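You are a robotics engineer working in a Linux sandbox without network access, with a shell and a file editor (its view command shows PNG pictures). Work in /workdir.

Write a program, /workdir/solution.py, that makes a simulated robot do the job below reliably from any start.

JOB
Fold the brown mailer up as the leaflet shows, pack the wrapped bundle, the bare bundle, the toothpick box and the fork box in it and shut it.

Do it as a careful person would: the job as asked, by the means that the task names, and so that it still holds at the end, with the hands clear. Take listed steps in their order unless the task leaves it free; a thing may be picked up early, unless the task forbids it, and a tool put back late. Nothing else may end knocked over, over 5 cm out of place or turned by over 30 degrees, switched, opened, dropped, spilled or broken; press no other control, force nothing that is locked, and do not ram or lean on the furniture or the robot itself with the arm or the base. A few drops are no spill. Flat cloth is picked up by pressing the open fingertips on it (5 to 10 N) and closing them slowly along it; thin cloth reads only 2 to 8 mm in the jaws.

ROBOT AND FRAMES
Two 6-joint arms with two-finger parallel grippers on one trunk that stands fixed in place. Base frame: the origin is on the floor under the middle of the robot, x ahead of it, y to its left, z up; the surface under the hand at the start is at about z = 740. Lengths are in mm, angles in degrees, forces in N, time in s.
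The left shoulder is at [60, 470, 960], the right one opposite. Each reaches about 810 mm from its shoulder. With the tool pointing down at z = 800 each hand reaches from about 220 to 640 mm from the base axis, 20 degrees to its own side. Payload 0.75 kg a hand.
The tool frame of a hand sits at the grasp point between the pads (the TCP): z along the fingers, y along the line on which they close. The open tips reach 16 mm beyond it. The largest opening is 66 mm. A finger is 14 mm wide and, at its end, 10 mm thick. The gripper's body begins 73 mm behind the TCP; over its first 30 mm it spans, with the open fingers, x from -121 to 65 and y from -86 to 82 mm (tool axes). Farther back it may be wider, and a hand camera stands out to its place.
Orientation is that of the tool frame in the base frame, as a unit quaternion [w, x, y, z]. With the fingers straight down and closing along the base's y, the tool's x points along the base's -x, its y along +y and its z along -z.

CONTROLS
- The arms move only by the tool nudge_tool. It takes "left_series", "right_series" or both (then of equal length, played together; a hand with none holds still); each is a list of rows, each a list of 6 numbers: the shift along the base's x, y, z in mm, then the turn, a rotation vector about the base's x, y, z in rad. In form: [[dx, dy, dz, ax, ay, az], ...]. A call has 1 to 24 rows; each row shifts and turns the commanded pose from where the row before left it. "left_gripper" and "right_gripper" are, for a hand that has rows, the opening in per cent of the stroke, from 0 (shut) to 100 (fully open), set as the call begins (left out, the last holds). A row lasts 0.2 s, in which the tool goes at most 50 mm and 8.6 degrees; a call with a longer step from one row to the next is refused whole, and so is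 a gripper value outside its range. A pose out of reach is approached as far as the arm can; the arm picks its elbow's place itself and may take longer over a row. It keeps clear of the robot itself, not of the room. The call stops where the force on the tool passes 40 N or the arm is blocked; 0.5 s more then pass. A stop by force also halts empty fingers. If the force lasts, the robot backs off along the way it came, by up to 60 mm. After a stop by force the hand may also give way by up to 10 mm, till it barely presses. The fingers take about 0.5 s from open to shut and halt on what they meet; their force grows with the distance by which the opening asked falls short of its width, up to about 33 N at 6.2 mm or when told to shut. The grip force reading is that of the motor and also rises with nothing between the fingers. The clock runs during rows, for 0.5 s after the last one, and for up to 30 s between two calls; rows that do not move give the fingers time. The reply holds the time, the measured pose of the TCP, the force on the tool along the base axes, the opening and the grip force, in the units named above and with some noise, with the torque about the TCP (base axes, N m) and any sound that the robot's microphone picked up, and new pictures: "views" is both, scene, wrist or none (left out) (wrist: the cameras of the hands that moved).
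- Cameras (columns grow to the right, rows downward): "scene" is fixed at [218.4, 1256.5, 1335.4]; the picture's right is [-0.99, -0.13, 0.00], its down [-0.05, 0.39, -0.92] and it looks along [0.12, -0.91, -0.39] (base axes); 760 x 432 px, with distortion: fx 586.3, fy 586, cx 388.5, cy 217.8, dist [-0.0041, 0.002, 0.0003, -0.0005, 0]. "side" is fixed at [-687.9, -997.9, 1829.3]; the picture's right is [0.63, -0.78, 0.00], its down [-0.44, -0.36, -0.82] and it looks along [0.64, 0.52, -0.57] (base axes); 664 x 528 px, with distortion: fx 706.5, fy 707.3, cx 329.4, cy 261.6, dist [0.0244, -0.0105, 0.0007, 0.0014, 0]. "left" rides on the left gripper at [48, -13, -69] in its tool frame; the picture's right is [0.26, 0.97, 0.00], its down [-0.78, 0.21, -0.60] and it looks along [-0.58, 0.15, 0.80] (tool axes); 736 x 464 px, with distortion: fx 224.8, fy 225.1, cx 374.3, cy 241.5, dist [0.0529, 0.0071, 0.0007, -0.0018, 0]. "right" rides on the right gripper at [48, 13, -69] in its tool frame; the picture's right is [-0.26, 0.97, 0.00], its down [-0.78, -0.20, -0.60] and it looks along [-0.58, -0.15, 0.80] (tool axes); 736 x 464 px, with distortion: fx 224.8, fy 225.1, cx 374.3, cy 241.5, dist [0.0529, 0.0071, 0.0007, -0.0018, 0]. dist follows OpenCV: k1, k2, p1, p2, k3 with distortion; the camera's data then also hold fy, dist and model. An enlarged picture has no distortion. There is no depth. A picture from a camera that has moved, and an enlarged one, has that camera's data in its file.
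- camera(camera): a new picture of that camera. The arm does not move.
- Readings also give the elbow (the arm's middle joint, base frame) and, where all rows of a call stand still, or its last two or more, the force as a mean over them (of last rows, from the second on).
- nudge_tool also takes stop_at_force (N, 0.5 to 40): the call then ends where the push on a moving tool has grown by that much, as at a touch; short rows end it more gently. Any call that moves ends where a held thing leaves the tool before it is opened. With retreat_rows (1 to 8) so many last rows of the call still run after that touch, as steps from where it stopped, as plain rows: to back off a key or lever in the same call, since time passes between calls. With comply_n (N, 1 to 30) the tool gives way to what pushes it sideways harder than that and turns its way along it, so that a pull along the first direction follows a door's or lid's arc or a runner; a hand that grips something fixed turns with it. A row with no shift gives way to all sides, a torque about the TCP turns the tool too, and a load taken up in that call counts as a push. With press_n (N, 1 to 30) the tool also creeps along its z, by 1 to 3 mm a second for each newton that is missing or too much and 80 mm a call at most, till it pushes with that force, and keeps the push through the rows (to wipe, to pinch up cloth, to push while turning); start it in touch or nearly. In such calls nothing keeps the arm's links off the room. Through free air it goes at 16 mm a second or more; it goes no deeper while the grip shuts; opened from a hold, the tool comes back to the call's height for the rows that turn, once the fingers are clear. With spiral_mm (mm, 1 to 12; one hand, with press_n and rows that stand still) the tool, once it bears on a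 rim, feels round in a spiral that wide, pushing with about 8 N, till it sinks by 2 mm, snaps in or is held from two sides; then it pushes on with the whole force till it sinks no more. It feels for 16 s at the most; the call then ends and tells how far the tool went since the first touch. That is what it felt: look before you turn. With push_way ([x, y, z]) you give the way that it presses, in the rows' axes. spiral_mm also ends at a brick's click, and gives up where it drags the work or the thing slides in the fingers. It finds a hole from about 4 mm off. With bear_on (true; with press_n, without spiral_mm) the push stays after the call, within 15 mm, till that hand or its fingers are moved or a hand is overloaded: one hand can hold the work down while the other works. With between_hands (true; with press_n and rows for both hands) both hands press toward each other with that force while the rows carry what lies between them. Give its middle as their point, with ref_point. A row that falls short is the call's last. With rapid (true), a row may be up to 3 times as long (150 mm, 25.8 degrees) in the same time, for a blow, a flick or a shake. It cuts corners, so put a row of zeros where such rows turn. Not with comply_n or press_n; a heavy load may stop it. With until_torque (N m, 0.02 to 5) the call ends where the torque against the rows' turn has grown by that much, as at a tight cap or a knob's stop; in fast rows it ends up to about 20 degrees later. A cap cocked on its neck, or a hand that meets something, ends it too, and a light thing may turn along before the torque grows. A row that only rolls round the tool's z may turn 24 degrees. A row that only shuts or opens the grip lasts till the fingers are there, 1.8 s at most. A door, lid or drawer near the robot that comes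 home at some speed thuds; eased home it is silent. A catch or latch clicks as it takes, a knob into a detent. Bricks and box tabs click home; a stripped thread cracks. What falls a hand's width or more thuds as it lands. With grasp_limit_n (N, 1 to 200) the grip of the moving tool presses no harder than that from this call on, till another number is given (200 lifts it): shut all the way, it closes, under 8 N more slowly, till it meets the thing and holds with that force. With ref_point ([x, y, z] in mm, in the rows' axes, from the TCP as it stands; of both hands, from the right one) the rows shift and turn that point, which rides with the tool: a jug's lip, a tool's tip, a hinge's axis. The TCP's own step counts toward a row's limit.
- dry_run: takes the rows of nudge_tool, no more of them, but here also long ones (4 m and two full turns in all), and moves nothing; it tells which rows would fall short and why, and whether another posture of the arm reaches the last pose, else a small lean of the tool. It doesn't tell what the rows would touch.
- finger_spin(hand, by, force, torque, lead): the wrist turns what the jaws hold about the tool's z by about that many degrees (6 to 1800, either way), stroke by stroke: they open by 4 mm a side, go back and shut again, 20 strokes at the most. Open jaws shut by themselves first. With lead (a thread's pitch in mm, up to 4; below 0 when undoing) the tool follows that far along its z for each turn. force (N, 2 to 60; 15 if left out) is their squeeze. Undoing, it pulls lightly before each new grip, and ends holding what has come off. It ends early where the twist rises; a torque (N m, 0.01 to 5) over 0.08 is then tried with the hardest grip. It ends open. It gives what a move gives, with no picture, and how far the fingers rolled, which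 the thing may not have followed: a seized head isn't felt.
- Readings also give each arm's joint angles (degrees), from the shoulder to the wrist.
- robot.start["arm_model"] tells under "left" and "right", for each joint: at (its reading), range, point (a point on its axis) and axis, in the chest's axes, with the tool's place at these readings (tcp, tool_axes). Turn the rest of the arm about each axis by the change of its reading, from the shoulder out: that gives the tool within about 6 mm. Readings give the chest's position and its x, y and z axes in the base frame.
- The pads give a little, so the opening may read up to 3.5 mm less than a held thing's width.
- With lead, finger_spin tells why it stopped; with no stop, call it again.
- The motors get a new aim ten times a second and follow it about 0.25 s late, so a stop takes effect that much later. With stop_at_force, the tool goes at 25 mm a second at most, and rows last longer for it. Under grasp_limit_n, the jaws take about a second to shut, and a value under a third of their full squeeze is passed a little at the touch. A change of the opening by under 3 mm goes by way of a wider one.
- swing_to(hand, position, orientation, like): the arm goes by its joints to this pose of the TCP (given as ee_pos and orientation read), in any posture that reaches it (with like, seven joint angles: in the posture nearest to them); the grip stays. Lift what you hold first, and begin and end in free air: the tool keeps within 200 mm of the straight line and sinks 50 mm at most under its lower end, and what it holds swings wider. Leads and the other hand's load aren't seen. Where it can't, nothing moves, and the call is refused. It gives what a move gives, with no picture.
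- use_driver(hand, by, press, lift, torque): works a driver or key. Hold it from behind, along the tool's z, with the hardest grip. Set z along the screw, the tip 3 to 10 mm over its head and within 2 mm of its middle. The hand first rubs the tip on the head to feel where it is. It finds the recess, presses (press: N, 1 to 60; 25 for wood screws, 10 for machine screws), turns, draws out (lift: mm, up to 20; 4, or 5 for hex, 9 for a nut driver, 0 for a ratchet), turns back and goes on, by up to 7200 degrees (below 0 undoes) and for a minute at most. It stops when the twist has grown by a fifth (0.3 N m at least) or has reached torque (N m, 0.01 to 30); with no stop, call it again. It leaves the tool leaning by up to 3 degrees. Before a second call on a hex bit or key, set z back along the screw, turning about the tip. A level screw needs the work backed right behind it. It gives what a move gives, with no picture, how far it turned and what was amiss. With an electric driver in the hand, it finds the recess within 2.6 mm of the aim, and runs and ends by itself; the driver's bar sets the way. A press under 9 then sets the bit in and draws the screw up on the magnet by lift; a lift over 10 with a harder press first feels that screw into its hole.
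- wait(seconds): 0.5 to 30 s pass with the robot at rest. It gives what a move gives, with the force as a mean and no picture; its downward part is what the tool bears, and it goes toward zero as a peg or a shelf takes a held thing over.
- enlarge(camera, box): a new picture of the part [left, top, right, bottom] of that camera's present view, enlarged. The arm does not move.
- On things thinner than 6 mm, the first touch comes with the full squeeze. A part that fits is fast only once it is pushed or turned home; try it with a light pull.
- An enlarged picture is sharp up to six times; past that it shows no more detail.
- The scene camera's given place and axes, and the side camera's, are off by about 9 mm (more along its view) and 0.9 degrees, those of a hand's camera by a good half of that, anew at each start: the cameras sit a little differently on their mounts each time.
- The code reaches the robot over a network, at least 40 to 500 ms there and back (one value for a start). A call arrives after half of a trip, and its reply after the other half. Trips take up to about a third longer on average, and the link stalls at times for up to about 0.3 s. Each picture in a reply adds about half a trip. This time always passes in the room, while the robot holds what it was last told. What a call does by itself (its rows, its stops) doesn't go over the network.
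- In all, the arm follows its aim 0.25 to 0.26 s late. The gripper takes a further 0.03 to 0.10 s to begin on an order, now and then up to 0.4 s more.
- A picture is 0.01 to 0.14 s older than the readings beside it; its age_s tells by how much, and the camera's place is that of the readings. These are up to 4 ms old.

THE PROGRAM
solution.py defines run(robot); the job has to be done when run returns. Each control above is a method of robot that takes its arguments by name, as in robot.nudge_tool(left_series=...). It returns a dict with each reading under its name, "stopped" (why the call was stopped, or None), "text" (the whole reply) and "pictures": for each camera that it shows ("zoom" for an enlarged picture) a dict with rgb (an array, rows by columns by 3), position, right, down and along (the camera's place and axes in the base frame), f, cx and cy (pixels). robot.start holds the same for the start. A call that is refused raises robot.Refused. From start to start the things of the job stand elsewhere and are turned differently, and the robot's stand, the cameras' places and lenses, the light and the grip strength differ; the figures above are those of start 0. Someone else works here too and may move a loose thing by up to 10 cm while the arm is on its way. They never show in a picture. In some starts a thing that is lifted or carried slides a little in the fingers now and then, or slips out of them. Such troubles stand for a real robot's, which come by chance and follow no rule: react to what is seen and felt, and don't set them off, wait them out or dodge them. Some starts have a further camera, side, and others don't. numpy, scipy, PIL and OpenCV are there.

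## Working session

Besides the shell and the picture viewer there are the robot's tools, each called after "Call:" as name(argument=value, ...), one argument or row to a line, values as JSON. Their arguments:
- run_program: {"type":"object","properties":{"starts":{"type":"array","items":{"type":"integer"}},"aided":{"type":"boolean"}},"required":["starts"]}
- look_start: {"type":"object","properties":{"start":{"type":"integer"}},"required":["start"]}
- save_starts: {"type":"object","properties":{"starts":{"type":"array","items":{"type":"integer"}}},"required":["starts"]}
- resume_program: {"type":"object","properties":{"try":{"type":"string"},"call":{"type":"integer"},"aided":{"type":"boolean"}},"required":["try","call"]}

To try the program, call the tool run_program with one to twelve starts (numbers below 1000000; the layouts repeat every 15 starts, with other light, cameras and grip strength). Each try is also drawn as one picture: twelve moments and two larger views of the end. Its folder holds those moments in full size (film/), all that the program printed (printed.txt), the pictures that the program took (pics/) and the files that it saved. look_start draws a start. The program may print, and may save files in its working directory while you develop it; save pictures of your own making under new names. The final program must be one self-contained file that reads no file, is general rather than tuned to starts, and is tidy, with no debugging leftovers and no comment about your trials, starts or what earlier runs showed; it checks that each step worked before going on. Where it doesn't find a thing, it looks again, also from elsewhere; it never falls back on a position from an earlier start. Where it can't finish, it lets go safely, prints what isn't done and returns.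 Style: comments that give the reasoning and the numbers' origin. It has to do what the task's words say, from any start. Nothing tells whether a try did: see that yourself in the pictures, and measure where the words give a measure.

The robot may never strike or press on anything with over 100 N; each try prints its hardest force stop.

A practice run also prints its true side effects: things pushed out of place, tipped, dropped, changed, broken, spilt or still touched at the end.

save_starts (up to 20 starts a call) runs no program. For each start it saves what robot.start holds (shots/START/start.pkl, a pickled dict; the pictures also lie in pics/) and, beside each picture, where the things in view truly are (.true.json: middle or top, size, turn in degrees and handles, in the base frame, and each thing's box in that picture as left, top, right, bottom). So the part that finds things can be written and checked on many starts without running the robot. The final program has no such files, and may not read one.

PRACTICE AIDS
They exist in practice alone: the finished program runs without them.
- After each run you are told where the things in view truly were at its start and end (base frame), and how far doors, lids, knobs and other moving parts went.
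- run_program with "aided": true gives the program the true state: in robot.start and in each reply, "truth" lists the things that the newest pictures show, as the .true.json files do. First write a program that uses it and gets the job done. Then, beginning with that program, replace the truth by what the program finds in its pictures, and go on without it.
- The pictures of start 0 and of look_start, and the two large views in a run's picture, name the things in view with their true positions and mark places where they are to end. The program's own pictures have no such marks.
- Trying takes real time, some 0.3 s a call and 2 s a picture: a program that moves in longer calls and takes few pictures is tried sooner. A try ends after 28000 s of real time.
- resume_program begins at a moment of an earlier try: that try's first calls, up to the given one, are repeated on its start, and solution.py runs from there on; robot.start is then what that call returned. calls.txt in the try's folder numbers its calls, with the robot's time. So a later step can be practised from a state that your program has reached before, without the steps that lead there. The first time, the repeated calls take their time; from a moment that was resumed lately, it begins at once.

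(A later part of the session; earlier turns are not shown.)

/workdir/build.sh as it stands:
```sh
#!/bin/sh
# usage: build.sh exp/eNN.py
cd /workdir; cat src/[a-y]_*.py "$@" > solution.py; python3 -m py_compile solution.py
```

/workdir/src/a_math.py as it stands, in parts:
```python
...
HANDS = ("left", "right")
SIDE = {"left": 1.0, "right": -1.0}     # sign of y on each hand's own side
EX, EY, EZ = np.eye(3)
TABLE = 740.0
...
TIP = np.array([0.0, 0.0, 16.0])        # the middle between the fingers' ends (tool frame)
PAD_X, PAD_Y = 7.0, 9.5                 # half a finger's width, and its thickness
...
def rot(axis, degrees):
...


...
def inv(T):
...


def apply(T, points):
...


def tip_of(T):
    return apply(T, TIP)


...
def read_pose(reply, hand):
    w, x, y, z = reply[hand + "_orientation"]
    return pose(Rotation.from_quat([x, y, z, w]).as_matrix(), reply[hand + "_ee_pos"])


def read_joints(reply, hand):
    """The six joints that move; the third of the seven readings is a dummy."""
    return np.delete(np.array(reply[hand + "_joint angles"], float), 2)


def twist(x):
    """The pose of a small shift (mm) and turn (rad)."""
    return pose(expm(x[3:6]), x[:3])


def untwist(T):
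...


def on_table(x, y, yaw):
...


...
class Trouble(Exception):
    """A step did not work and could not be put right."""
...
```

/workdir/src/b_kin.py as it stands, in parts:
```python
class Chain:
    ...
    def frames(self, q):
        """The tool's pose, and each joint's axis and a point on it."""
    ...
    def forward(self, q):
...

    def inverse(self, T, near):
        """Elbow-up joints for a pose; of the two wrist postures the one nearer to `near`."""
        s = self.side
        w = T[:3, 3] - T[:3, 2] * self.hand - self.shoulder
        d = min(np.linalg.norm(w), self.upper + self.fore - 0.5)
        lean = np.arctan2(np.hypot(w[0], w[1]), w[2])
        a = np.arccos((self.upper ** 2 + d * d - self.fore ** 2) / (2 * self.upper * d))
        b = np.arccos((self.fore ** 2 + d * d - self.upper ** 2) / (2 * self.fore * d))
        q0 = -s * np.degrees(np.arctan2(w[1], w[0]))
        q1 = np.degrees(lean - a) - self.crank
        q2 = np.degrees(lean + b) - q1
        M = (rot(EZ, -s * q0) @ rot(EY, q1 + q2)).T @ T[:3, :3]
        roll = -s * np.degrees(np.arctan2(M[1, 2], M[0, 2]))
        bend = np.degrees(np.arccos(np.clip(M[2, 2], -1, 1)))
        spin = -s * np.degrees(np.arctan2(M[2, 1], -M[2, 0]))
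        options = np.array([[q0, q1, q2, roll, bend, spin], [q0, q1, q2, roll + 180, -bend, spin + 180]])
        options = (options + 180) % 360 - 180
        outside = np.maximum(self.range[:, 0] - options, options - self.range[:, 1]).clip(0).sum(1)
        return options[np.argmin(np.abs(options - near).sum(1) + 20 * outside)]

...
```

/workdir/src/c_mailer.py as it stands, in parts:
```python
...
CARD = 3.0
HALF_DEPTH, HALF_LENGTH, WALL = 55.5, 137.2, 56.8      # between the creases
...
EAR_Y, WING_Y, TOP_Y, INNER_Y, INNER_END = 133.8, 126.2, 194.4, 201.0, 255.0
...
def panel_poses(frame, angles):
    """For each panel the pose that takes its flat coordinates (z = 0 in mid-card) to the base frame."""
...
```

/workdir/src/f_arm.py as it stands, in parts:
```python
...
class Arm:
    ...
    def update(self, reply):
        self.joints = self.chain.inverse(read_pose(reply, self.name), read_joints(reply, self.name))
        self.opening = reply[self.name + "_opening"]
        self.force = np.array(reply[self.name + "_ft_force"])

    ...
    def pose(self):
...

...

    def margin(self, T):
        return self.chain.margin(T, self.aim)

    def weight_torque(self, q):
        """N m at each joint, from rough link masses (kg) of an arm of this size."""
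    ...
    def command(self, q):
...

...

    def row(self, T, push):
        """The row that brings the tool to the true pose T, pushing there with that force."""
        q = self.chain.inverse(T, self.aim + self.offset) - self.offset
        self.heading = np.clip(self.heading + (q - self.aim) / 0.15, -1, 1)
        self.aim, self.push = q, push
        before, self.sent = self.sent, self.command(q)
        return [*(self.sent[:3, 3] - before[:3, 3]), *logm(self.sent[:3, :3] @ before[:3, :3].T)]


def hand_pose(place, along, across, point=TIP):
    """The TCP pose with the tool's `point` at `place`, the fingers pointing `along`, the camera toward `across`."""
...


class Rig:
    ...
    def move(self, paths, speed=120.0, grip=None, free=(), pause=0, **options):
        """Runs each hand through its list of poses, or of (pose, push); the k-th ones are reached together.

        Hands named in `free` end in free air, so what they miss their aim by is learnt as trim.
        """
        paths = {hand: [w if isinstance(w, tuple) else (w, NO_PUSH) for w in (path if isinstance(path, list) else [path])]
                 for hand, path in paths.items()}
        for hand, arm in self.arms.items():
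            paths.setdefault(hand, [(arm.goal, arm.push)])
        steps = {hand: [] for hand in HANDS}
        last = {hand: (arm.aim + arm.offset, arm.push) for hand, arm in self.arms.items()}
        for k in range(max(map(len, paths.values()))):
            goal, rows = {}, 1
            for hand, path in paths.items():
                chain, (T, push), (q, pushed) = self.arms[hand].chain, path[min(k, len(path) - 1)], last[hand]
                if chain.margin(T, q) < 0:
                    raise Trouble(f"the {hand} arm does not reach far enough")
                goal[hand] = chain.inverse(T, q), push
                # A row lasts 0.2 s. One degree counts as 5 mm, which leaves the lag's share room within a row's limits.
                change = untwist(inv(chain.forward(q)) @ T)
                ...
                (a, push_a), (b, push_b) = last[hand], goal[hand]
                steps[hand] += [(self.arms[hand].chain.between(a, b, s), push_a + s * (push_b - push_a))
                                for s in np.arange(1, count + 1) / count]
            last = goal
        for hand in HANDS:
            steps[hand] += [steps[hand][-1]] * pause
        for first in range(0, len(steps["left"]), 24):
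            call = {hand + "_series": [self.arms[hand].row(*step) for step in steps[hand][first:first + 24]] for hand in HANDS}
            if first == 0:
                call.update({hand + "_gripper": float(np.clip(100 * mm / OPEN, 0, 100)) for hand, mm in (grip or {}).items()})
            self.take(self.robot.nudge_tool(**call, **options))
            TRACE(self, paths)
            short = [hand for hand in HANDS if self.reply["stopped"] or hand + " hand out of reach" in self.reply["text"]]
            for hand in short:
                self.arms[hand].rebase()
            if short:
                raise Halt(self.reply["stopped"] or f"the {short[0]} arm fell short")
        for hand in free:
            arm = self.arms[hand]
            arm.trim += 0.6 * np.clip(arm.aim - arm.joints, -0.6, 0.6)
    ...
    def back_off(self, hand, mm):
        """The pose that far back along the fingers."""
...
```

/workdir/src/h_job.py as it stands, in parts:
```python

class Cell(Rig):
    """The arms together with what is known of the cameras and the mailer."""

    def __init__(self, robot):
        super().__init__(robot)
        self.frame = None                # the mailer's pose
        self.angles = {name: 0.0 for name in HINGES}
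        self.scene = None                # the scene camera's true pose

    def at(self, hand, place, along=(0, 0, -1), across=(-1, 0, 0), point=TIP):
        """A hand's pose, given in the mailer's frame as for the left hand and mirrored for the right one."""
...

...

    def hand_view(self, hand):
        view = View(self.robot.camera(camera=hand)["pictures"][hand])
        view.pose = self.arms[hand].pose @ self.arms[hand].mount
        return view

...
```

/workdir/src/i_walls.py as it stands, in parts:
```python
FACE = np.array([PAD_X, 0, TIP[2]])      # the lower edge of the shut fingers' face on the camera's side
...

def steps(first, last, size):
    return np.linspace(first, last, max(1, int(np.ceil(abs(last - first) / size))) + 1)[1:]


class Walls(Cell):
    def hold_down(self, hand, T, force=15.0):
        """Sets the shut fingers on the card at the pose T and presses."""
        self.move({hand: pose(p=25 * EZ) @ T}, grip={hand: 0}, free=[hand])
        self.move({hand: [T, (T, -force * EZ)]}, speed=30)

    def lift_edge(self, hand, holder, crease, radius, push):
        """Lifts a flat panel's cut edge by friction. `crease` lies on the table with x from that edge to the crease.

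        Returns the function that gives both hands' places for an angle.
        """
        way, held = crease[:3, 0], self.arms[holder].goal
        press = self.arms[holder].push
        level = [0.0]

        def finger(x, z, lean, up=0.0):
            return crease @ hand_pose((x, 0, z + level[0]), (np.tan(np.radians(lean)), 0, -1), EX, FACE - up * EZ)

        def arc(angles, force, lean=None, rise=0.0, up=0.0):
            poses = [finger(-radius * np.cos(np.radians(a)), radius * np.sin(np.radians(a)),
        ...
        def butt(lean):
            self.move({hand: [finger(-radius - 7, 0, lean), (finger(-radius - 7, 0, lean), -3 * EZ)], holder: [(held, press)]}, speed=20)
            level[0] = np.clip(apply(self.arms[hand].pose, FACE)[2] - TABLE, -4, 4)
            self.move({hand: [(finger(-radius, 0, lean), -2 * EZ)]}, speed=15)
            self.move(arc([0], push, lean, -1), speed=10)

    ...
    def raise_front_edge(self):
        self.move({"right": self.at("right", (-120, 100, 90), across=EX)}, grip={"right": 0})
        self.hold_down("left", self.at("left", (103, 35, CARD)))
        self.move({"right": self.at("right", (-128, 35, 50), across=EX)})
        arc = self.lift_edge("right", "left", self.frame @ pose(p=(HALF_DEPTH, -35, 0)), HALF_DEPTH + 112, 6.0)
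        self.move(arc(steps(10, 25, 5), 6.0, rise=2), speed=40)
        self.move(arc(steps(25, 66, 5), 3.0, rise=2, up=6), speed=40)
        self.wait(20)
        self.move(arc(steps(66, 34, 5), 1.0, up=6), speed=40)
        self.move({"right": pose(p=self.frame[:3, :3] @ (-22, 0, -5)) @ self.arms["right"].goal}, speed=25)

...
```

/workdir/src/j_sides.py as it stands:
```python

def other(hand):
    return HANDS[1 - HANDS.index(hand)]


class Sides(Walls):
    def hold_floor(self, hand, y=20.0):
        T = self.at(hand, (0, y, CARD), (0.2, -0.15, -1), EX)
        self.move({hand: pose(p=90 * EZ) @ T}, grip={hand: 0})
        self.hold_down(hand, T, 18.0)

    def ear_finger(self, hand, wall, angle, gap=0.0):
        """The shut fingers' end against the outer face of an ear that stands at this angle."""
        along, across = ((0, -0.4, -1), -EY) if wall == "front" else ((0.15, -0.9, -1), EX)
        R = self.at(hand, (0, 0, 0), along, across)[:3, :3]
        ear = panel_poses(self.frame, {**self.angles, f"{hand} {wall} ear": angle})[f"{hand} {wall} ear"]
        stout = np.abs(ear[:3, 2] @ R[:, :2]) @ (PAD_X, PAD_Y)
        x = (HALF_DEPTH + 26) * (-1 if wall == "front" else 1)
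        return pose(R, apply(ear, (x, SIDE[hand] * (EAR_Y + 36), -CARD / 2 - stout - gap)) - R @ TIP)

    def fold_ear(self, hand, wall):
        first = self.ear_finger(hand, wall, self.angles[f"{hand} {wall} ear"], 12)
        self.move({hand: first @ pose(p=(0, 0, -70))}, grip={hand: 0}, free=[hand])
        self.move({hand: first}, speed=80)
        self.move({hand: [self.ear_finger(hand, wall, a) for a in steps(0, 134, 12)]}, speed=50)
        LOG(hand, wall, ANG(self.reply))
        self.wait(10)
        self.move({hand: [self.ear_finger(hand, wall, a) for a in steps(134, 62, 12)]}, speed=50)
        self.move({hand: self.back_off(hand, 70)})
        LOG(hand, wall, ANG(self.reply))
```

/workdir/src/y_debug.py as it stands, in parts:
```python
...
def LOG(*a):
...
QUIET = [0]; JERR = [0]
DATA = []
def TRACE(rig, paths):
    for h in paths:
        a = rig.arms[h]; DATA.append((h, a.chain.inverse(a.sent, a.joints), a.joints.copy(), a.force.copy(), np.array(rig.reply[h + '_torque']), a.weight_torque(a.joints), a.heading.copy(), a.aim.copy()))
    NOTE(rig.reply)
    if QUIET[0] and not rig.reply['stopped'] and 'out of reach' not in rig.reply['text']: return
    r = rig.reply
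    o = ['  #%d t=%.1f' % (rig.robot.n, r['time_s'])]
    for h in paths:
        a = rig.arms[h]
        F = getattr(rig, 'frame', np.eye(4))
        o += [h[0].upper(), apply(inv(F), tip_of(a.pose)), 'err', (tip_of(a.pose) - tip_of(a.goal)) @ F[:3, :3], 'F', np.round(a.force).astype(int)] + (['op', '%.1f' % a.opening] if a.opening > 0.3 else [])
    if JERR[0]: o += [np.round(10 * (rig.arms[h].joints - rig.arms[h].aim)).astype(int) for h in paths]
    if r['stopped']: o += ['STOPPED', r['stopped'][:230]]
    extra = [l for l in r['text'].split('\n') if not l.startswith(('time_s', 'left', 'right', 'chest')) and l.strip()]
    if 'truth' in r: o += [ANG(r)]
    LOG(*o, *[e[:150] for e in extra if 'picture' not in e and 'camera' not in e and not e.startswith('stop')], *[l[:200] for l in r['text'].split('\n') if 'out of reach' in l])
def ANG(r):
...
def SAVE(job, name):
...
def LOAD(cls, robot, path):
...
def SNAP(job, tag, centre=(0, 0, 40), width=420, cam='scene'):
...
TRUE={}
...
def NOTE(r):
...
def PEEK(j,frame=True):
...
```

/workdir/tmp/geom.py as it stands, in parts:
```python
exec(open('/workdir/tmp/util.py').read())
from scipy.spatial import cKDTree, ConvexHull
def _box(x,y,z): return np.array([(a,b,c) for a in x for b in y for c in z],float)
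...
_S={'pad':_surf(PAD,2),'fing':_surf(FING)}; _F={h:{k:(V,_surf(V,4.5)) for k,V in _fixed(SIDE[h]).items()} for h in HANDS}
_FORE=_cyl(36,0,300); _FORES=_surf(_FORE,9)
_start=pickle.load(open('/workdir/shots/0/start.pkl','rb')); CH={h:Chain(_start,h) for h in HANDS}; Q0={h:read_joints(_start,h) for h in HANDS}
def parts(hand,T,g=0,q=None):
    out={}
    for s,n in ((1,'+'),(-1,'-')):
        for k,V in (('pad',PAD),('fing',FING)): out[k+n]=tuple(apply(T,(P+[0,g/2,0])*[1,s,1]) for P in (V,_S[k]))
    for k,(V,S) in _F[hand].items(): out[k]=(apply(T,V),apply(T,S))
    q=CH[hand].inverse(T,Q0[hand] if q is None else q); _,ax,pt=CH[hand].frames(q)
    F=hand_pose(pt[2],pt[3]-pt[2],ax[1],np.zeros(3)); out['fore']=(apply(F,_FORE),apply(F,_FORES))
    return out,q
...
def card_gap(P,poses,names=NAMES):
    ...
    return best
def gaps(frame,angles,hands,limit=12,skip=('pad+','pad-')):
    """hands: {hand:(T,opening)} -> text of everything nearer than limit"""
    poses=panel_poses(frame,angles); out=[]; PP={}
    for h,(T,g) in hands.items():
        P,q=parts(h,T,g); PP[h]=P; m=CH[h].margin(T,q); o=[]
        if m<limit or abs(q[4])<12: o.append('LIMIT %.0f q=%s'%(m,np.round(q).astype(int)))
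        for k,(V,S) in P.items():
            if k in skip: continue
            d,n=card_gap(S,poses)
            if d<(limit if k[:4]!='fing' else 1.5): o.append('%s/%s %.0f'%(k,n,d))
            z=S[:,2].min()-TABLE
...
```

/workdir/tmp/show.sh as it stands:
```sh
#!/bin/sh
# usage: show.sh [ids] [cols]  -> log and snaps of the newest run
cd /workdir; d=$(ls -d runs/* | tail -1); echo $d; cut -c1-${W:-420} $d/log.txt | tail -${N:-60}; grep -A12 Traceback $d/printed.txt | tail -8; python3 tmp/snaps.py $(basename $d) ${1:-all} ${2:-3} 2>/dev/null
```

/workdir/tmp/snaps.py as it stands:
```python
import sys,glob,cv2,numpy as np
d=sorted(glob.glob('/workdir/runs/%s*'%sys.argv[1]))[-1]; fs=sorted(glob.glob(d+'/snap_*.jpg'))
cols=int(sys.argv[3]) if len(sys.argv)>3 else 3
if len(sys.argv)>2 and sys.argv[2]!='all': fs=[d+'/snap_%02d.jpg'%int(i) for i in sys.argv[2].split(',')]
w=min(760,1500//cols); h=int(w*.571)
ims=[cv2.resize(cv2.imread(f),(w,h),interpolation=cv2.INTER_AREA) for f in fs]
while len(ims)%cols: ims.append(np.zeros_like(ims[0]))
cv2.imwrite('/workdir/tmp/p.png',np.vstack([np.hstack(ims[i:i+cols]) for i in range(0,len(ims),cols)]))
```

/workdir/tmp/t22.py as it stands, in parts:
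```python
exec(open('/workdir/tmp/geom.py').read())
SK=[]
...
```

View /workdir/tmp/p.png

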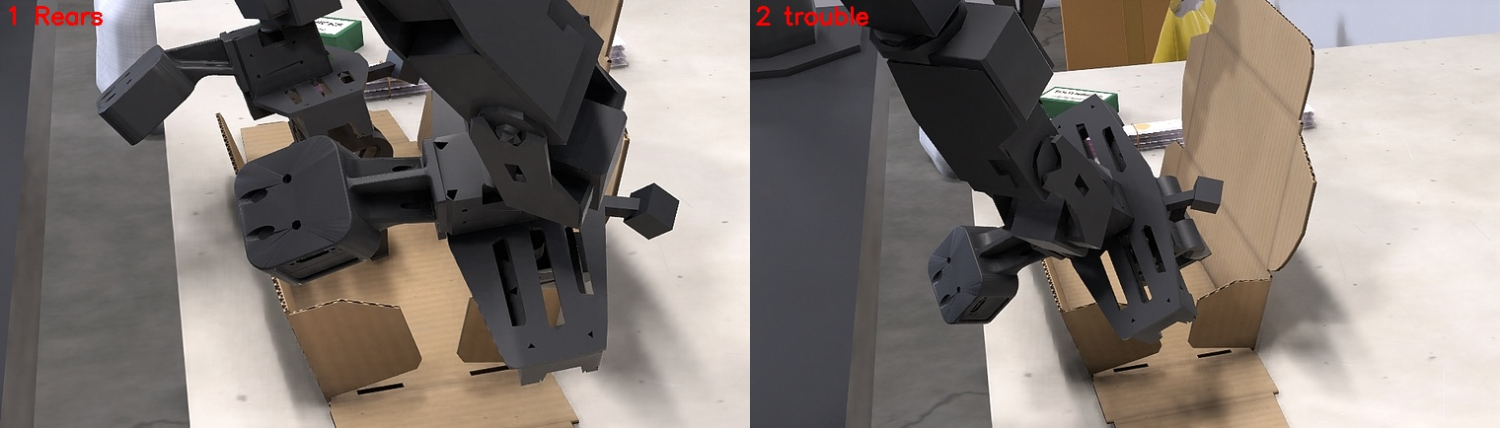

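```bash
cd /workdir; python3 - <<'E'
s=open('/workdir/src/b_kin.py').read()
s=s[:s.index('    def inverse(')]+'''    def place_wrist(self, wrist):
        """The first three joints, elbow up, for a place of the wrist."""
        w = wrist - self.shoulder
        d = min(np.linalg.norm(w), self.upper + self.fore - 0.5)
        lean = np.arctan2(np.hypot(w[0], w[1]), w[2])
        a = np.arccos((self.upper ** 2 + d * d - self.fore ** 2) / (2 * self.upper * d))
        b = np.arccos((self.fore ** 2 + d * d - self.upper ** 2) / (2 * self.fore * d))
        q1 = np.degrees(lean - a) - self.crank
        return -self.side * np.degrees(np.arctan2(w[1], w[0])), q1, np.degrees(lean + b) - q1

    def inverse(self, T, flipped=False):
        """The joints for a pose. All planned poses bend the wrist the same way, so it never has to flip."""
        s = self.side
        q0, q1, q2 = self.place_wrist(T[:3, 3] - T[:3, 2] * self.hand)
        M = (rot(EZ, -s * q0) @ rot(EY, q1 + q2)).T @ T[:3, :3]
        roll = -s * np.degrees(np.arctan2(M[1, 2], M[0, 2]))
        bend = np.degrees(np.arccos(np.clip(M[2, 2], -1, 1)))
        spin = -s * np.degrees(np.arctan2(M[2, 1], -M[2, 0]))
        wrist = (roll + 180, -bend, spin + 180) if flipped else (roll, bend, spin)
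        return (np.array([q0, q1, q2, *wrist]) + 180) % 360 - 180

    def between(self, a, b, s):
        """The joints a share s of the way from a to b: the tips go straight and the wrist's joints turn evenly."""
        q = a + s * (b - a)
        tip = (1 - s) * tip_of(self.forward(a)) + s * tip_of(self.forward(b))
        for _ in range(8):
            T, axes, points = self.frames(q)
            miss = tip - tip_of(T)
            if np.linalg.norm(miss) < 0.05:
                break
            J = np.radians(np.cross(axes[:3], tip_of(T) - points[:3])).T
            q[:3] += np.linalg.solve(J.T @ J + 0.05 * np.eye(3), J.T @ miss)
        return q

    def margin(self, T):
        """How far a pose is inside the arm's limits: the least of the joints' room in degrees and the reach in mm."""
        q = self.inverse(T)
        reach = self.upper + self.fore - np.linalg.norm(T[:3, 3] - T[:3, 2] * self.hand - self.shoulder)
        return min(reach, (q - self.range[:, 0]).min(), (self.range[:, 1] - q).min())
'''
open('/workdir/src/b_kin.py','w').write(s)
s=open('/workdir/src/a_math.py').read()
a=s.index('def read_joints'); b=s.index('def twist')
s=s[:a]+s[b:]
s=s.replace('''def tip_of(T):''','''def other(hand):
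    return HANDS[1 - HANDS.index(hand)]


def steps(first, last, size):
    """Even steps of at most this size that lead from first to last."""
    return np.linspace(first, last, max(1, int(np.ceil(abs(last - first) / size))) + 1)[1:]


def tip_of(T):''')
open('/workdir/src/a_math.py','w').write(s)
s=open('/workdir/src/f_arm.py').read()
s=s.replace('''self.chain.inverse(read_pose(reply, self.name), read_joints(reply, self.name))''','''self.chain.inverse(read_pose(reply, self.name), reply[self.name + "_joint angles"][5] < 0)''')
s=s.replace('''    def margin(self, T):
        return self.chain.margin(T, self.aim)

''','')
s=s.replace('''    def row(self, T, push):
        """The row that brings the tool to the true pose T, pushing there with that force."""
        q = self.chain.inverse(T, self.aim + self.offset) - self.offset
''','''    def row(self, joints, push):
        """The row that brings the arm to these true joint angles, pushing there with that force."""
        q = joints - self.offset
''')
a=s.index('        steps = {hand: [] for hand in HANDS}'); b=s.index('            if first == 0:')
s=s[:a]+'''        plan = {hand: [(arm.aim + arm.offset, arm.push)] for hand, arm in self.arms.items()}
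        for k in range(max(map(len, paths.values()))):
            legs, rows = {}, 1
            for hand, arm in self.arms.items():
                a, pushed = plan[hand][-1]
                b, push = a, pushed
                if k < len(paths.get(hand, ())):
                    T, push = paths[hand][k]
                    if arm.chain.margin(T) < 0:
                        raise Trouble(f"the {hand} arm does not reach far enough")
                    b = arm.chain.inverse(T)
                legs[hand] = a, b, pushed, push
                # A row lasts 0.2 s and changes a push by 3 N at most.
                rows = max(rows, arm.chain.length(a, b) / (0.2 * speed), np.linalg.norm(push - pushed) / 3)
            for hand, (a, b, pushed, push) in legs.items():
                plan[hand] += [(self.arms[hand].chain.between(a, b, s), pushed + s * (push - pushed))
                               for s in steps(0, 1, 1 / (rows - 0.05))]
        plan = {hand: rows[1:] + rows[-1:] * pause for hand, rows in plan.items()}
        for first in range(0, len(plan["left"]), 24):
            call = {hand + "_series": [self.arms[hand].row(*step) for step in plan[hand][first:first + 24]] for hand in HANDS}
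'''+s[b:]
s=s.replace('''        for hand, arm in self.arms.items():
            paths.setdefault(hand, [(arm.goal, arm.push)])
''','').replace("range(max(map(len, paths.values())))","range(max(map(len, paths.values()), default=1))").replace("TRACE(self, paths)","TRACE(self, HANDS)")
open('/workdir/src/f_arm.py','w').write(s)
s=open('/workdir/src/b_kin.py').read()
s=s.replace('''    def margin(self, T):''','''    def length(self, a, b):
        """The size of a move in mm, by its fastest sixth. A degree counts as 5 mm, much as in a row's limits."""
        poses = [self.forward(self.between(a, b, s)) for s in np.linspace(0, 1, 7)]
        change = np.array([untwist(inv(A) @ B) for A, B in zip(poses, poses[1:])])
        return max(6 * np.linalg.norm(change[:, :3], axis=1).max(),
                   30 * np.degrees(np.linalg.norm(change[:, 3:], axis=1).max()), 3 * np.abs(b - a).max())

    def margin(self, T):''')
open('/workdir/src/b_kin.py','w').write(s)
s=open('/workdir/src/y_debug.py').read()
a=s.index('    for h in paths:\n        a = rig.arms[h]; DATA'); b=s.index('    NOTE(rig.reply)')
s=s[:a]+s[b:]
open('/workdir/src/y_debug.py','w').write(s)
s=open('/workdir/tmp/geom.py').read()
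s=s.replace("Q0={h:read_joints(_start,h) for h in HANDS}","").replace("q=CH[hand].inverse(T,Q0[hand] if q is None else q)","q=CH[hand].inverse(T)").replace("CH[h].margin(T,q)","CH[h].margin(T)").replace("abs(q[4])<12","abs(q[4])<12 or abs(q[3])>150")
open('/workdir/tmp/geom.py','w').write(s)

s=open('/workdir/src/i_walls.py').read()
a=s.index('def steps('); b=s.index('class Walls')
s=s[:a]+s[b:]
s=s.replace('def lift_edge(self, hand, holder, crease, radius, push):','def lift_edge(self, hand, crease, radius, push, across=EX, face=FACE):')
s=s.replace('''        way, held = crease[:3, 0], self.arms[holder].goal''','''        holder = other(hand)
        way, held = crease[:3, 0], self.arms[holder].goal''')
s=s.replace("0, -1), EX, FACE - up * EZ)","0, -1), across, face - up * EZ)").replace("apply(self.arms[hand].pose, FACE)","apply(self.arms[hand].pose, face)")
s=s.replace('self.lift_edge("right", "left", ','self.lift_edge("right", ')
open('/workdir/src/i_walls.py','w').write(s)
s=open('/workdir/src/j_sides.py').read()
s=s.replace('''def other(hand):
    return HANDS[1 - HANDS.index(hand)]


''','')
s+='''
    def raise_side(self, hand):
        s = SIDE[hand]
        self.move({hand: [self.at(hand, (-8, 240, 100), across=EX), self.at(hand, (-8, 275, 40), across=EX)]}, grip={hand: 0})
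        crease = self.frame @ pose(rot(EZ, -90 * s), (-8, s * HALF_LENGTH, 0))
        arc = self.lift_edge(hand, crease, INNER_END - HALF_LENGTH, 5.0, s * EY, np.array([0, s * PAD_Y, TIP[2]]))
        self.move(arc(steps(10, 50, 10), 5.0, rise=1), speed=40)
        for angle, up, lean in ((60, 5, 10), (70, 15, 5), (80, 20, 0)):
            self.move(arc([angle], 2.0, lean, up=up), speed=40)

    def roll_side(self, hand):
        gap = 38.0

        def jaws(y, z):
            return self.at(hand, (-8, y, z), (0.05, 0, -1), EX)

        def rolled(a):
            return jaws(HALF_LENGTH - 42 * np.sin(np.radians(a)) + PAD_Y + gap / 2 + 1.5 * np.cos(np.radians(a)), 60 + 42 * np.cos(np.radians(a)))
        self.move({hand: rolled(0)}, grip={hand: gap}, speed=40)
        for a in (20, 40, 65, 90):
            self.move({hand: [rolled(a - 10), rolled(a)]}, speed=40)
            LOG(a, ANG(self.reply))
            if a in (40, 90):
                SNAP(self, str(a), (0, SIDE[hand] * 120, 50), 300)
        y = HALF_LENGTH - 42 + PAD_Y + gap / 2
        for z in (48, 38, 28):
            self.move({hand: jaws(y, z)}, speed=30)
            LOG('z', z, ANG(self.reply))
        SNAP(self, 'down', (0, SIDE[hand] * 120, 50), 300)
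        for gap in (30, 22, 14, 8):
            self.move({hand: jaws(HALF_LENGTH + 1.5 - gap / 2, 28)}, grip={hand: gap if gap > 8 else 0}, speed=30, pause=2)
            LOG('gap', gap, self.arms[hand].opening, ANG(self.reply), self.reply['text'].count('click'))
        SNAP(self, 'shut', (0, SIDE[hand] * 120, 50), 300)
'''
open('/workdir/src/j_sides.py','w').write(s)
E
cat > exp/e18.py <<'E'


def go(robot):
    j=LOAD(Sides,robot,'/workdir/runs/034_start4/ck_C.pkl'); QUIET[0]=1
    j.angles['back']=TRUE['back']=77
    j.move({'left':[j.back_off('left',40),j.at('left',(-40,260,150),across=(0,-1,0))]})
    j.hold_floor('right')
    j.fold_ear('left','front'); j.fold_ear('left','back'); PEEK(j)
    j.move({'right':[j.arms['right'].goal,j.back_off('right',90),j.at('right',(-40,220,130),across=(0,-1,0))]})
    j.hold_floor('left')
    j.fold_ear('right','front'); j.fold_ear('right','back'); PEEK(j); SAVE(j,'D')
    j.raise_side('right'); PEEK(j); SAVE(j,'80')
    j.roll_side('right'); SAVE(j,'E')
E
./build.sh exp/e18.py
```

```text
(no output)
```

Call:
resume_program(
  try="034_start4",
  call=61,
  aided=true,
)

```text
start 4: the program ran to its end; ended at 365 s after 28 calls; force stops 1, the hardest at 40 N; side effects: sample box is still touched; sample box right front ear is still touched; picture: runs/036_start4/film.png
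truly, at the start (base frame, mm): brown mailer middle [379.0, 57.0, 741.0], turned -99.0 degrees; wrapped bundle middle [453.0, 365.0, 750.0], turned -85.0 degrees; brown mailer inside top [383.0, 56.0, 743.0], turned -99.0 degrees; bare bundle middle [526.0, -305.0, 750.0], turned -96.0 degrees; toothpick box middle [355.0, 471.0, 750.0], turned -35.0 degrees; fork box middle [414.0, -402.0, 750.0], turned -6.0 degrees; brown mailer right wall top middle [347.0, -138.0, 741.0], turned to 0.0 degrees (shut 90.0, open 0.0); brown mailer right inner wall middle [342.0, -169.0, 741.0], turned to 0.0 degrees (shut 90.0, open 0.0); brown mailer right outer wall middle [352.0, -107.0, 741.0], turned to 0.0 degrees (shut 90.0, open 0.0); brown mailer left front ear middle [323.0, 226.0, 741.0], turned to -0.0 degrees (shut 90.0, open 0.0); brown mailer left outer wall middle [406.0, 221.0, 741.0], turned to 0.0 degrees (shut 90.0, open 0.0); brown mailer right front ear middle [272.0, -86.0, 741.0], turned to -0.0 degrees (shut 90.0, open 0.0); brown mailer left wall top middle [411.0, 252.0, 741.0], turned to 0.0 degrees (shut 90.0, open 0.0); brown mailer left inner wall middle [416.0, 283.0, 741.0], turned to 0.0 degrees (shut 90.0, open 0.0); brown mailer right back ear middle [435.0, -113.0, 741.0], turned to 0.0 degrees (shut 90.0, open 0.0); brown mailer left back ear middle [486.0, 200.0, 741.0], turned to 0.0 degrees (shut 90.0, open 0.0)
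truly, at the end (base frame, mm): brown mailer middle [352.0, 32.0, 741.0], turned -89.0 degrees; wrapped bundle middle [453.0, 365.0, 750.0], turned -85.0 degrees; brown mailer inside top [356.0, 32.0, 743.0], turned -89.0 degrees; bare bundle middle [526.0, -305.0, 750.0], turned -96.0 degrees; toothpick box middle [355.0, 471.0, 750.0], turned -35.0 degrees; fork box middle [414.0, -402.0, 750.0], turned -6.0 degrees; brown mailer right front ear middle [291.0, -128.0, 767.0], turned to -1.7 degrees (shut 90.0, open 0.0); brown mailer back wall middle [416.0, 33.0, 769.0], turned to 72.2 degrees (shut 90.0, open 0.0); brown mailer front wall middle [289.0, 31.0, 769.0], turned to 74.3 degrees (shut 90.0, open 0.0); brown mailer right outer wall middle [355.0, -134.0, 742.0], turned to 0.6 degrees (shut 90.0, open 0.0); brown mailer right wall top middle [356.0, -166.0, 742.0], turned to -0.1 degrees (shut 90.0, open 0.0); brown mailer left back ear middle [390.0, 171.0, 775.0], turned to 80.2 degrees (shut 90.0, open 0.0); brown mailer left front ear middle [310.0, 169.0, 774.0], turned to 79.5 degrees (shut 90.0, open 0.0); brown mailer right inner wall middle [356.0, -197.0, 742.0], turned to -0.1 degrees (shut 90.0, open 0.0); brown mailer left outer wall middle [349.0, 198.0, 742.0], turned to 0.2 degrees (shut 90.0, open 0.0); brown mailer lid middle [441.0, 34.0, 847.0], turned to 1.0 degrees (shut 90.0, open 0.0)
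truly, parts that move: brown mailer right wall top turns from 90 (shut) to 0 (open) degrees: 0 at the start, -0.1 to 0 on the way, -0.1 at the end; brown mailer right inner wall turns from 90 (shut) to 0 (open) degrees: 0 at the start, -0.1 to 0 on the way, -0.1 at the end; brown mailer right outer wall turns from 90 (shut) to 0 (open) degrees: 0 at the start, 0 to 0.6 on the way, 0.6 at the end; brown mailer left front ear turns from 90 (shut) to 0 (open) degrees: -0 at the start, -0 to 134.5 on the way, 79.5 at the end; brown mailer left outer wall turns from 90 (shut) to 0 (open) degrees: 0 at the start, 0 to 0.8 on the way, 0.2 at the end; brown mailer right front ear turns from 90 (shut) to 0 (open) degrees: -0 at the start, -1.8 to -0 on the way, -1.7 at the end; brown mailer left wall top turns from 90 (shut) to 0 (open) degrees: 0 at the start, 0 to 0 on the way, -0 at the end; brown mailer left inner wall turns from 90 (shut) to 0 (open) degrees: 0 at the start, 0 to 0 on the way, -0 at the end
```

```bash
/workdir/tmp/show.sh all 2
```

```text
runs/036_start4
left front Lfront_ear=133.3 front=77.8 Louter=0.6 back=75.9 lid=1.3 | 361,57,741/4/0
left front front=73.2 back=75.9 Lfront_ear=79.7 Louter=0.5 lid=1.2 | 361,57,741/4/0
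left back Lback_ear=133.5 front=73.2 Louter=0.5 Lfront_ear=79.7 back=79.2 lid=1.1 | 361,57,741/4/0
left back front=73.2 back=72.3 Lback_ear=80.3 Louter=0.5 Lfront_ear=79.7 lid=1.1 | 361,57,741/4/0
PEEK moved [-0.5 0.0] 0.2 front=73.2 back=72.3 Lback_ear=80.3 Louter=0.5 Lfront_ear=79.7 lid=1.1 | 361,57,741/4/0
  #88 t=364.6 L [0.2 20.2 4.2] err [0.2 0.2 1.2] F [0 0 5] R [-83.8 -179.7 51.8] err [1.5 -9.9 32.2] F [-3 -3 2] op 0.4 STOPPED stopped in row 5 (right hand): the force on the tool passed its limit at 40 N (the readings are from after the stop); the commanded pose is now the measured one Rfront_ear=-1.8 back=72.2 front=74.3 Router=0.6 Lback_ear=80.2 Lfront_ear=79.5 lid=1.0 | 352,32,741/1/0
TROUBLE stopped in row 5 (right hand): the force on the tool passed its limit at 40 N (the readings are from after the stop); the commanded pose is now the measured one
SNAP 1 trouble Rfront_ear=-1.8 back=72.2 front=74.3 Router=0.6 Lback_ear=80.2 Lfront_ear=79.5 lid=1.0 | 352,32,741/1/0 L [0.0 0.0 0.0] op0.1 R [0.0 0.0 0.0] op0.4
```

View /workdir/tmp/p.png

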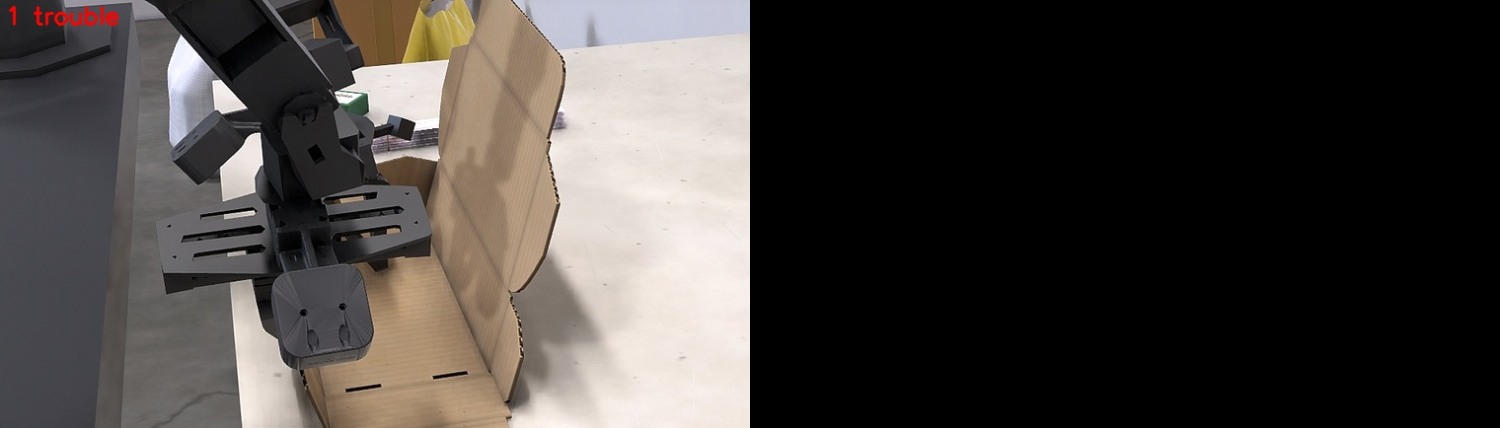

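```bash
cd /workdir; python3 - <<'E'
g=open('/workdir/tmp/geom.py').read()
core=g[g.index('from scipy.spatial import cKDTree'):g.index("_start=pickle.load")]
core+=g[g.index('_DT={'):g.index('def gaps(')]
core+='''
def cloud(hand,chain,q,g):
    T,ax,pt=chain.frames(q); out={}
    for s,n in ((1,'+'),(-1,'-')):
        for k in ('pad','fing'): out[k+n]=apply(T,(_S[k][::3]+[0,g/2,0])*[1,s,1])
    for k,(V,S) in _F[hand].items(): out[k]=apply(T,S[::3])
    out['fore']=apply(hand_pose(pt[2],pt[3]-pt[2],ax[1],np.zeros(3)),_FORES[::2])
    return out
CHECK=[1]
def PLAN(rig,plan,speed,grip):
    if not CHECK[0] or getattr(rig,'frame',None) is None: return
    poses=panel_poses(rig.frame,{**rig.angles,**TRUE}); worst={}; n=len(plan['left'])
    moving=[h for h in HANDS if np.abs(plan[h][-1][0]-rig.arms[h].aim-rig.arms[h].offset).max()>0.5]
    if not moving: return
    for i in range(n):
        C={h:cloud(h,rig.arms[h].chain,plan[h][i][0],(grip or {}).get(h,rig.arms[h].opening)) for h in HANDS}
        for h in moving:
            for k,P in C[h].items():
                found=[]
                if speed>=100 and not (k[:3] in ('pad','fin') and i<2): found.append((*card_gap(P,poses),6))
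                if k[:3] not in ('pad','fin'): found.append((P[:,2].min()-TABLE,'table',25))
                found.append((np.maximum(P[:,0]-160,P[:,2]-838).min(),'stand',8))
                found.append((np.maximum(np.maximum(640-P[:,0],P[:,1]+80),P[:,2]-980).min(),'leaflet',10))
                for d,name,lim in found:
                    key='%s %s/%s'%(h[0].upper(),k.strip('+-'),name)
                    if d<lim and d<worst.get(key,(99,))[0]: worst[key]=(d,i)
        if i%2==0:
            d=cKDTree(np.concatenate(list(C['left'].values()))[::2]).query(np.concatenate(list(C['right'].values()))[::2],distance_upper_bound=40)[0].min()
            if d<25 and d<worst.get('hands',(99,))[0]: worst['hands']=(d,i)
    if worst:
        import sys
        f=sys._getframe(2); LOG('  NEAR %s:%s'%(f.f_back.f_code.co_name,f.f_code.co_name),'#%d'%(rig.robot.n+1),'; '.join('%s %.0f@%d/%d'%(k,d,i,n) for k,(d,i) in worst.items()))
'''
open('/workdir/src/x_geom.py','w').write('\n\n'+core)
s=open('/workdir/src/f_arm.py').read()
s=s.replace('''        for first in range(0, len(plan["left"]), 24):''','''        PLAN(self, plan, speed, grip)
        for first in range(0, len(plan["left"]), 24):''')
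open('/workdir/src/f_arm.py','w').write(s)
E
cat > tmp/fake.py <<'E'
# dry run of steps with an ideal robot: prints the clearance warnings
exec(open('/workdir/tmp/geom.py').read())
def LOG(*a): print(*[np.round(x,1) if isinstance(x,(np.ndarray,float)) else x for x in a])
def SNAP(*a,**k): pass
def TRACE(*a): pass
def SAVE(*a): pass
class Fake:
    n=0; t=0
    def __init__(s,j): s.j=j; s.g={h:a.opening for h,a in j.arms.items()}
    def reply(s):
        r={'stopped':None,'text':'','time_s':s.t,'truth':[]}
        for h,a in s.j.arms.items():
            T=a.chain.forward(a.aim); x,y,z,w=Rotation.from_matrix(T[:3,:3]).as_quat()
            r.update({h+'_orientation':[w,x,y,z],h+'_ee_pos':T[:3,3],h+'_joint angles':np.insert(a.aim,2,0),h+'_opening':s.g[h],h+'_ft_force':[0,0,0]})
        return r
    def nudge_tool(s,**k):
        s.n+=1; s.t+=0.8+0.2*len(k['left_series'])
        for h in HANDS:
            R=np.array(k[h+'_series']); assert np.linalg.norm(R[:,:3],axis=1).max()<50 and np.degrees(np.linalg.norm(R[:,3:],axis=1).max())<8.6, 'row too long'
            if h+'_gripper' in k: s.g[h]=k[h+'_gripper']*.66
        return s.reply()
    def wait(s,seconds): s.t+=seconds; return s.reply()
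def fake(cls,path,frame=None):
    class R: start={}; Refused=Exception
    j=LOAD(cls,R,path); j.robot=Fake(j)
    if frame is not None:
        for a in j.arms.values(): a.aim=a.chain.inverse(frame@inv(j.frame)@a.goal)-a.offset; a.joints=a.aim.copy(); a.sent=a.command(a.aim)
        j.frame=frame
    return j
E
cat > tmp/t23.py <<'E'
exec(open('/workdir/tmp/fake.py').read())
j=fake(Sides,'/workdir/runs/034_start4/ck_C.pkl'); j.angles['back']=TRUE['back']=75
j.move({'left':[j.back_off('left',40),j.at('left',(-40,260,150),across=(0,-1,0))]})
j.hold_floor('right')
j.fold_ear('left','front'); TRUE['left front ear']=80; j.fold_ear('left','back'); TRUE['left back ear']=80
j.move({'right':[j.arms['right'].goal,j.back_off('right',90),j.at('right',(-40,220,130),across=(0,-1,0))]})
j.hold_floor('left')
j.fold_ear('right','front'); TRUE['right front ear']=80; j.fold_ear('right','back'); TRUE['right back ear']=80
j.raise_side('right'); j.roll_side('right')
E
python3 tmp/t23.py | grep NEAR
```

```text
Traceback (most recent call last):
  File "/workdir/tmp/t23.py", line 6, in <module>
    j.move({'right':[j.arms['right'].goal,j.back_off('right',90),j.at('right',(-40,220,130),across=(0,-1,0))]})
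    ~~~~~~^^^^^^^^^^^^^^^^^^^^^^^^^^^^^^^^^^^^^^^^^^^^^^^^^^^^^^^^^^^^^^^^^^^^^^^^^^^^^^^^^^^^^^^^^^^^^^^^^^^^^
  File "/workdir/src/f_arm.py", line 116, in move
    PLAN(self, plan, speed, grip)
    ~~~~^^^^^^^^^^^^^^^^^^^^^^^^^
  File "/workdir/src/x_geom.py", line 58, in PLAN
    f=sys._getframe(2); LOG('  NEAR %s:%s'%(f.f_back.f_code.co_name,f.f_code.co_name),'#%d'%(rig.robot.n+1),'; '.join('%s %.0f@%d/%d'%(k,d,i,n) for k,(d,i) in worst.items()))
                                            ^^^^^^^^^^^^^^^
AttributeError: 'NoneType' object has no attribute 'f_code'
```

```bash
cd /workdir; sed -i "s/'  NEAR %s:%s'%(f.f_back.f_code.co_name,f.f_code.co_name)/'  NEAR %s:%s:%d'%((f.f_back or f).f_code.co_name,f.f_code.co_name,f.f_lineno)/" src/x_geom.py; python3 tmp/t23.py | grep NEAR
```

```text
  NEAR <module>:<module>:6 #15 R pad/floor 0@2/67; R fing/floor 2@2/67
  NEAR <module>:hold_floor:6 #18 L d405/tuck 0@40/77; L rail/lid 6@50/77; L rail/tuck 1@51/77Traceback (most recent call last):
  File "/workdir/tmp/t23.py", line 9, in <module>
    j.raise_side('right'); j.roll_side('right')
    ~~~~~~~~~~~~^^^^^^^^^
  File "/workdir/src/j_sides.py", line 34, in raise_side
    self.move(arc(steps(10, 50, 10), 5.0, rise=1), speed=40)
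    ~~~~~~~~~^^^^^^^^^^^^^^^^^^^^^^^^^^^^^^^^^^^^^^^^^^^^^^^
  File "/workdir/src/f_arm.py", line 107, in move
    raise Trouble(f"the {hand} arm does not reach far enough")
Trouble: the right arm does not reach far enough
```

```bash
cd /workdir
python3 - <<'E'
s=open('/workdir/src/h_job.py').read()
s=s.replace('''    def hand_view(self, hand):''','''    def parked(self, hand, like=None):
        """Upright beside the mailer, where the hand has room to roll; rolled as it is for the pose `like`."""
        arm = self.arms[hand]
        q, w = arm.chain.inverse(self.at(hand, PARK)), arm.chain.inverse(arm.goal if like is None else like)
        q[5] = np.clip(w[5] + w[3] * np.cos(np.radians(w[4])), -170, 170)
        return arm.chain.forward(q)

    def travel(self, hand, T, opening=0.0):
        self.move({hand: [self.parked(hand), self.parked(hand, T), T]}, speed=170, grip={hand: opening}, free=[hand])

    def hand_view(self, hand):''')
s=s.replace('class Cell(Rig):','PARK = (-40, 255, 115)\n\n\nclass Cell(Rig):')
open('/workdir/src/h_job.py','w').write(s)
s=open('/workdir/src/j_sides.py').read()
a=s.index('    def hold_floor'); b=s.index('    def ear_finger')
s=s[:a]+'''    def hold_floor(self, hand, y=20.0):
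        T = self.at(hand, (-3, y, CARD), (0.25, -0.1, -1), EX)
        self.travel(hand, pose(p=85 * EZ) @ T)
        self.hold_down(hand, T, 18.0)

    def leave_floor(self, hand):
        T = self.arms[hand].goal
        self.move({hand: [T, pose(p=85 * EZ) @ T]}, speed=90)
        self.move({hand: self.parked(hand)}, speed=170)

'''+s[b:]
s=s.replace('((0, -0.4, -1), -EY) if wall == "front" else ((0.15, -0.9, -1), EX)','((0.2, -0.1, -1), -EX) if wall == "front" else ((0.1, -0.85 - angle / 330, -1), -EX)')
s=s.replace('''        self.move({hand: first @ pose(p=(0, 0, -70))}, grip={hand: 0}, free=[hand])''','''        self.travel(hand, first @ pose(p=(0, 0, -70)))''')
s=s.replace("self.back_off(hand, 70)})\n","self.back_off(hand, 70)}, speed=90)\n")
s=s.replace('''        self.move({hand: [self.at(hand, (-8, 240, 100), across=EX), self.at(hand, (-8, 275, 40), across=EX)]}, grip={hand: 0})''','''        self.travel(hand, self.at(hand, (-8, 268, 40)))''')
s=s.replace("5.0, s * EY, np.array([0, s * PAD_Y, TIP[2]]))","5.0, -s * EY, np.array([0, -s * PAD_Y, TIP[2]]))")
s=s.replace('''        for angle, up, lean in ((60, 5, 10), (70, 15, 5), (80, 20, 0)):
            self.move(arc([angle], 2.0, lean, up=up), speed=40)
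''','''        radius = INNER_END - HALF_LENGTH
        self.move({hand: [(self.at(hand, (-8, HALF_LENGTH + radius * np.cos(a), radius * np.sin(a)), (forward, -lean, -1), -EX,
                                   (0, -PAD_Y, TIP[2] - up)), -2 * s * self.frame[:3, 1])
                          for a, up, lean, forward in zip(np.radians([60, 70, 80]), (5, 15, 20), (0.2, 0.1, 0), (0.1, 0.2, 0.27))]}, speed=40)
''')
s=s.replace("(-8, y, z), (0.05, 0, -1), EX)","(-4, y, z), (0.27, 0, -1))")
open('/workdir/src/j_sides.py','w').write(s)
E
cat > tmp/t23.py <<'E'
exec(open('/workdir/tmp/fake.py').read())
for y in (-15,60):
  print('y',y); TRUE.clear()
  j=fake(Sides,'/workdir/runs/034_start4/ck_C.pkl',on_table(361,y,4)); j.angles['back']=TRUE['back']=75
  j.move({'left':j.back_off('left',40)}); j.travel('left',j.at('left',PARK))
  j.hold_floor('right')
  j.fold_ear('left','front'); TRUE['left front ear']=80; j.fold_ear('left','back'); TRUE['left back ear']=80
  j.leave_floor('right')
  j.hold_floor('left')
  j.fold_ear('right','front'); TRUE['right front ear']=80; j.fold_ear('right','back'); TRUE['right back ear']=80
  j.raise_side('right'); j.roll_side('right'); print(j.robot.t)
E
sed -i 's/if speed>=100 and not (k\[:3\] in (.pad.,.fin.) and i<2): found.append((\*card_gap(P,poses),6))/if k[:3] not in ("pad","fin") or (speed>=100 and i>=2): found.append((*card_gap(P,poses),6))/' src/x_geom.py; python3 tmp/t23.py | grep -v '^[0-9lrzg][0-9a-z ]* .*|'
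```

```text
y -15
  NEAR <module>:fold_ear:27 #8 hands 9@12/13
  NEAR <module>:fold_ear:30 #9 hands 10@0/6
  NEAR <module>:fold_ear:26 #12 L rail/left wing 1@4/5
  NEAR <module>:fold_ear:27 #13 L rail/left wing 2@0/13
  NEAR <module>:fold_ear:27 #25 hands 10@12/13
  NEAR <module>:fold_ear:30 #26 hands 12@0/6
  NEAR <module>:fold_ear:26 #29 R rail/right wing 0@4/5
  NEAR <module>:fold_ear:27 #30 R rail/right wing 1@0/13
  NEAR <module>:roll_side:55 #51 hands 22@2/3
  NEAR <module>:roll_side:61 #52 hands 16@0/2
  NEAR <module>:roll_side:61 #53 hands 6@0/2
  NEAR <module>:roll_side:61 #54 hands 1@0/2
  NEAR <module>:roll_side:65 #56 hands 2@0/3
  NEAR <module>:roll_side:65 #57 hands 1@0/3
  NEAR <module>:roll_side:65 #58 hands 2@0/3
179.59999999999997
y 60
  NEAR <module>:fold_ear:27 #8 hands 9@12/13
  NEAR <module>:fold_ear:30 #9 hands 10@0/6
  NEAR <module>:fold_ear:26 #12 L rail/left wing 1@4/5
  NEAR <module>:fold_ear:27 #13 L rail/left wing 2@0/13
  NEAR <module>:fold_ear:27 #25 hands 10@12/13
  NEAR <module>:fold_ear:30 #26 hands 12@0/6
  NEAR <module>:fold_ear:26 #29 R rail/right wing 0@4/5
  NEAR <module>:fold_ear:27 #30 R rail/right wing 1@0/13
  NEAR <module>:roll_side:55 #51 hands 22@2/3
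  NEAR <module>:roll_side:61 #52 hands 16@0/2
  NEAR <module>:roll_side:61 #53 hands 6@0/2
  NEAR <module>:roll_side:61 #54 hands 1@0/2
  NEAR <module>:roll_side:65 #56 hands 2@0/3
  NEAR <module>:roll_side:65 #57 hands 1@0/3
  NEAR <module>:roll_side:65 #58 hands 2@0/3
179.59999999999997
```

```bash
cd /workdir; sed -i 's/((0.2, -0.1, -1), -EX) if wall == "front" else ((0.1, -0.85 - angle \/ 330, -1), -EX)/((0.15, -0.1 - angle \/ 700, -1), -EX) if wall == "front" else ((0.2, -1.05 - angle \/ 900, -1), -EX)/; s/def hold_floor(self, hand, y=20.0)/def hold_floor(self, hand, y=35.0)/' src/j_sides.py
sed -i "s/  j.raise_side('right'); j.roll/  j.leave_floor('left'); j.hold_floor('left',75); j.raise_side('right'); j.roll/; s/=75$/=74/" tmp/t23.py;  python3 tmp/t23.py | grep -v '^[0-9lrzg][0-9a-z ]* .*|'
```

```text
y -15
  NEAR <module>:fold_ear:26 #12 L rail/table 20@4/5
  NEAR <module>:fold_ear:27 #13 L rail/table 22@0/13
  NEAR <module>:fold_ear:26 #29 R rail/table 20@4/5
  NEAR <module>:fold_ear:27 #30 R rail/table 22@0/13
192.99999999999997
y 60
  NEAR <module>:fold_ear:26 #12 L rail/table 20@4/5
  NEAR <module>:fold_ear:27 #13 L rail/table 22@0/13
  NEAR <module>:fold_ear:26 #29 R rail/table 20@4/5
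  NEAR <module>:fold_ear:27 #30 R rail/table 22@0/13
191.79999999999998
```

```bash
cd /workdir; sed -i 's/x = (HALF_DEPTH + 26)/x = (HALF_DEPTH + 29)/' src/j_sides.py
cat > exp/e18.py <<'E'


def go(robot):
    j=LOAD(Sides,robot,'/workdir/runs/034_start4/ck_C.pkl'); QUIET[0]=1
    j.angles['back']=TRUE['back']=76
    j.move({'left':j.back_off('left',40)}); j.travel('left',j.at('left',PARK))
    j.hold_floor('right')
    j.fold_ear('left','front'); j.fold_ear('left','back'); PEEK(j)
    j.leave_floor('right')
    j.hold_floor('left')
    j.fold_ear('right','front'); j.fold_ear('right','back'); PEEK(j)
    j.leave_floor('left'); SAVE(j,'D'); j.hold_floor('left',75)
    j.raise_side('right'); PEEK(j); SAVE(j,'80')
    j.roll_side('right'); SAVE(j,'E')
E
./build.sh exp/e18.py
```

```text
(no output)
```

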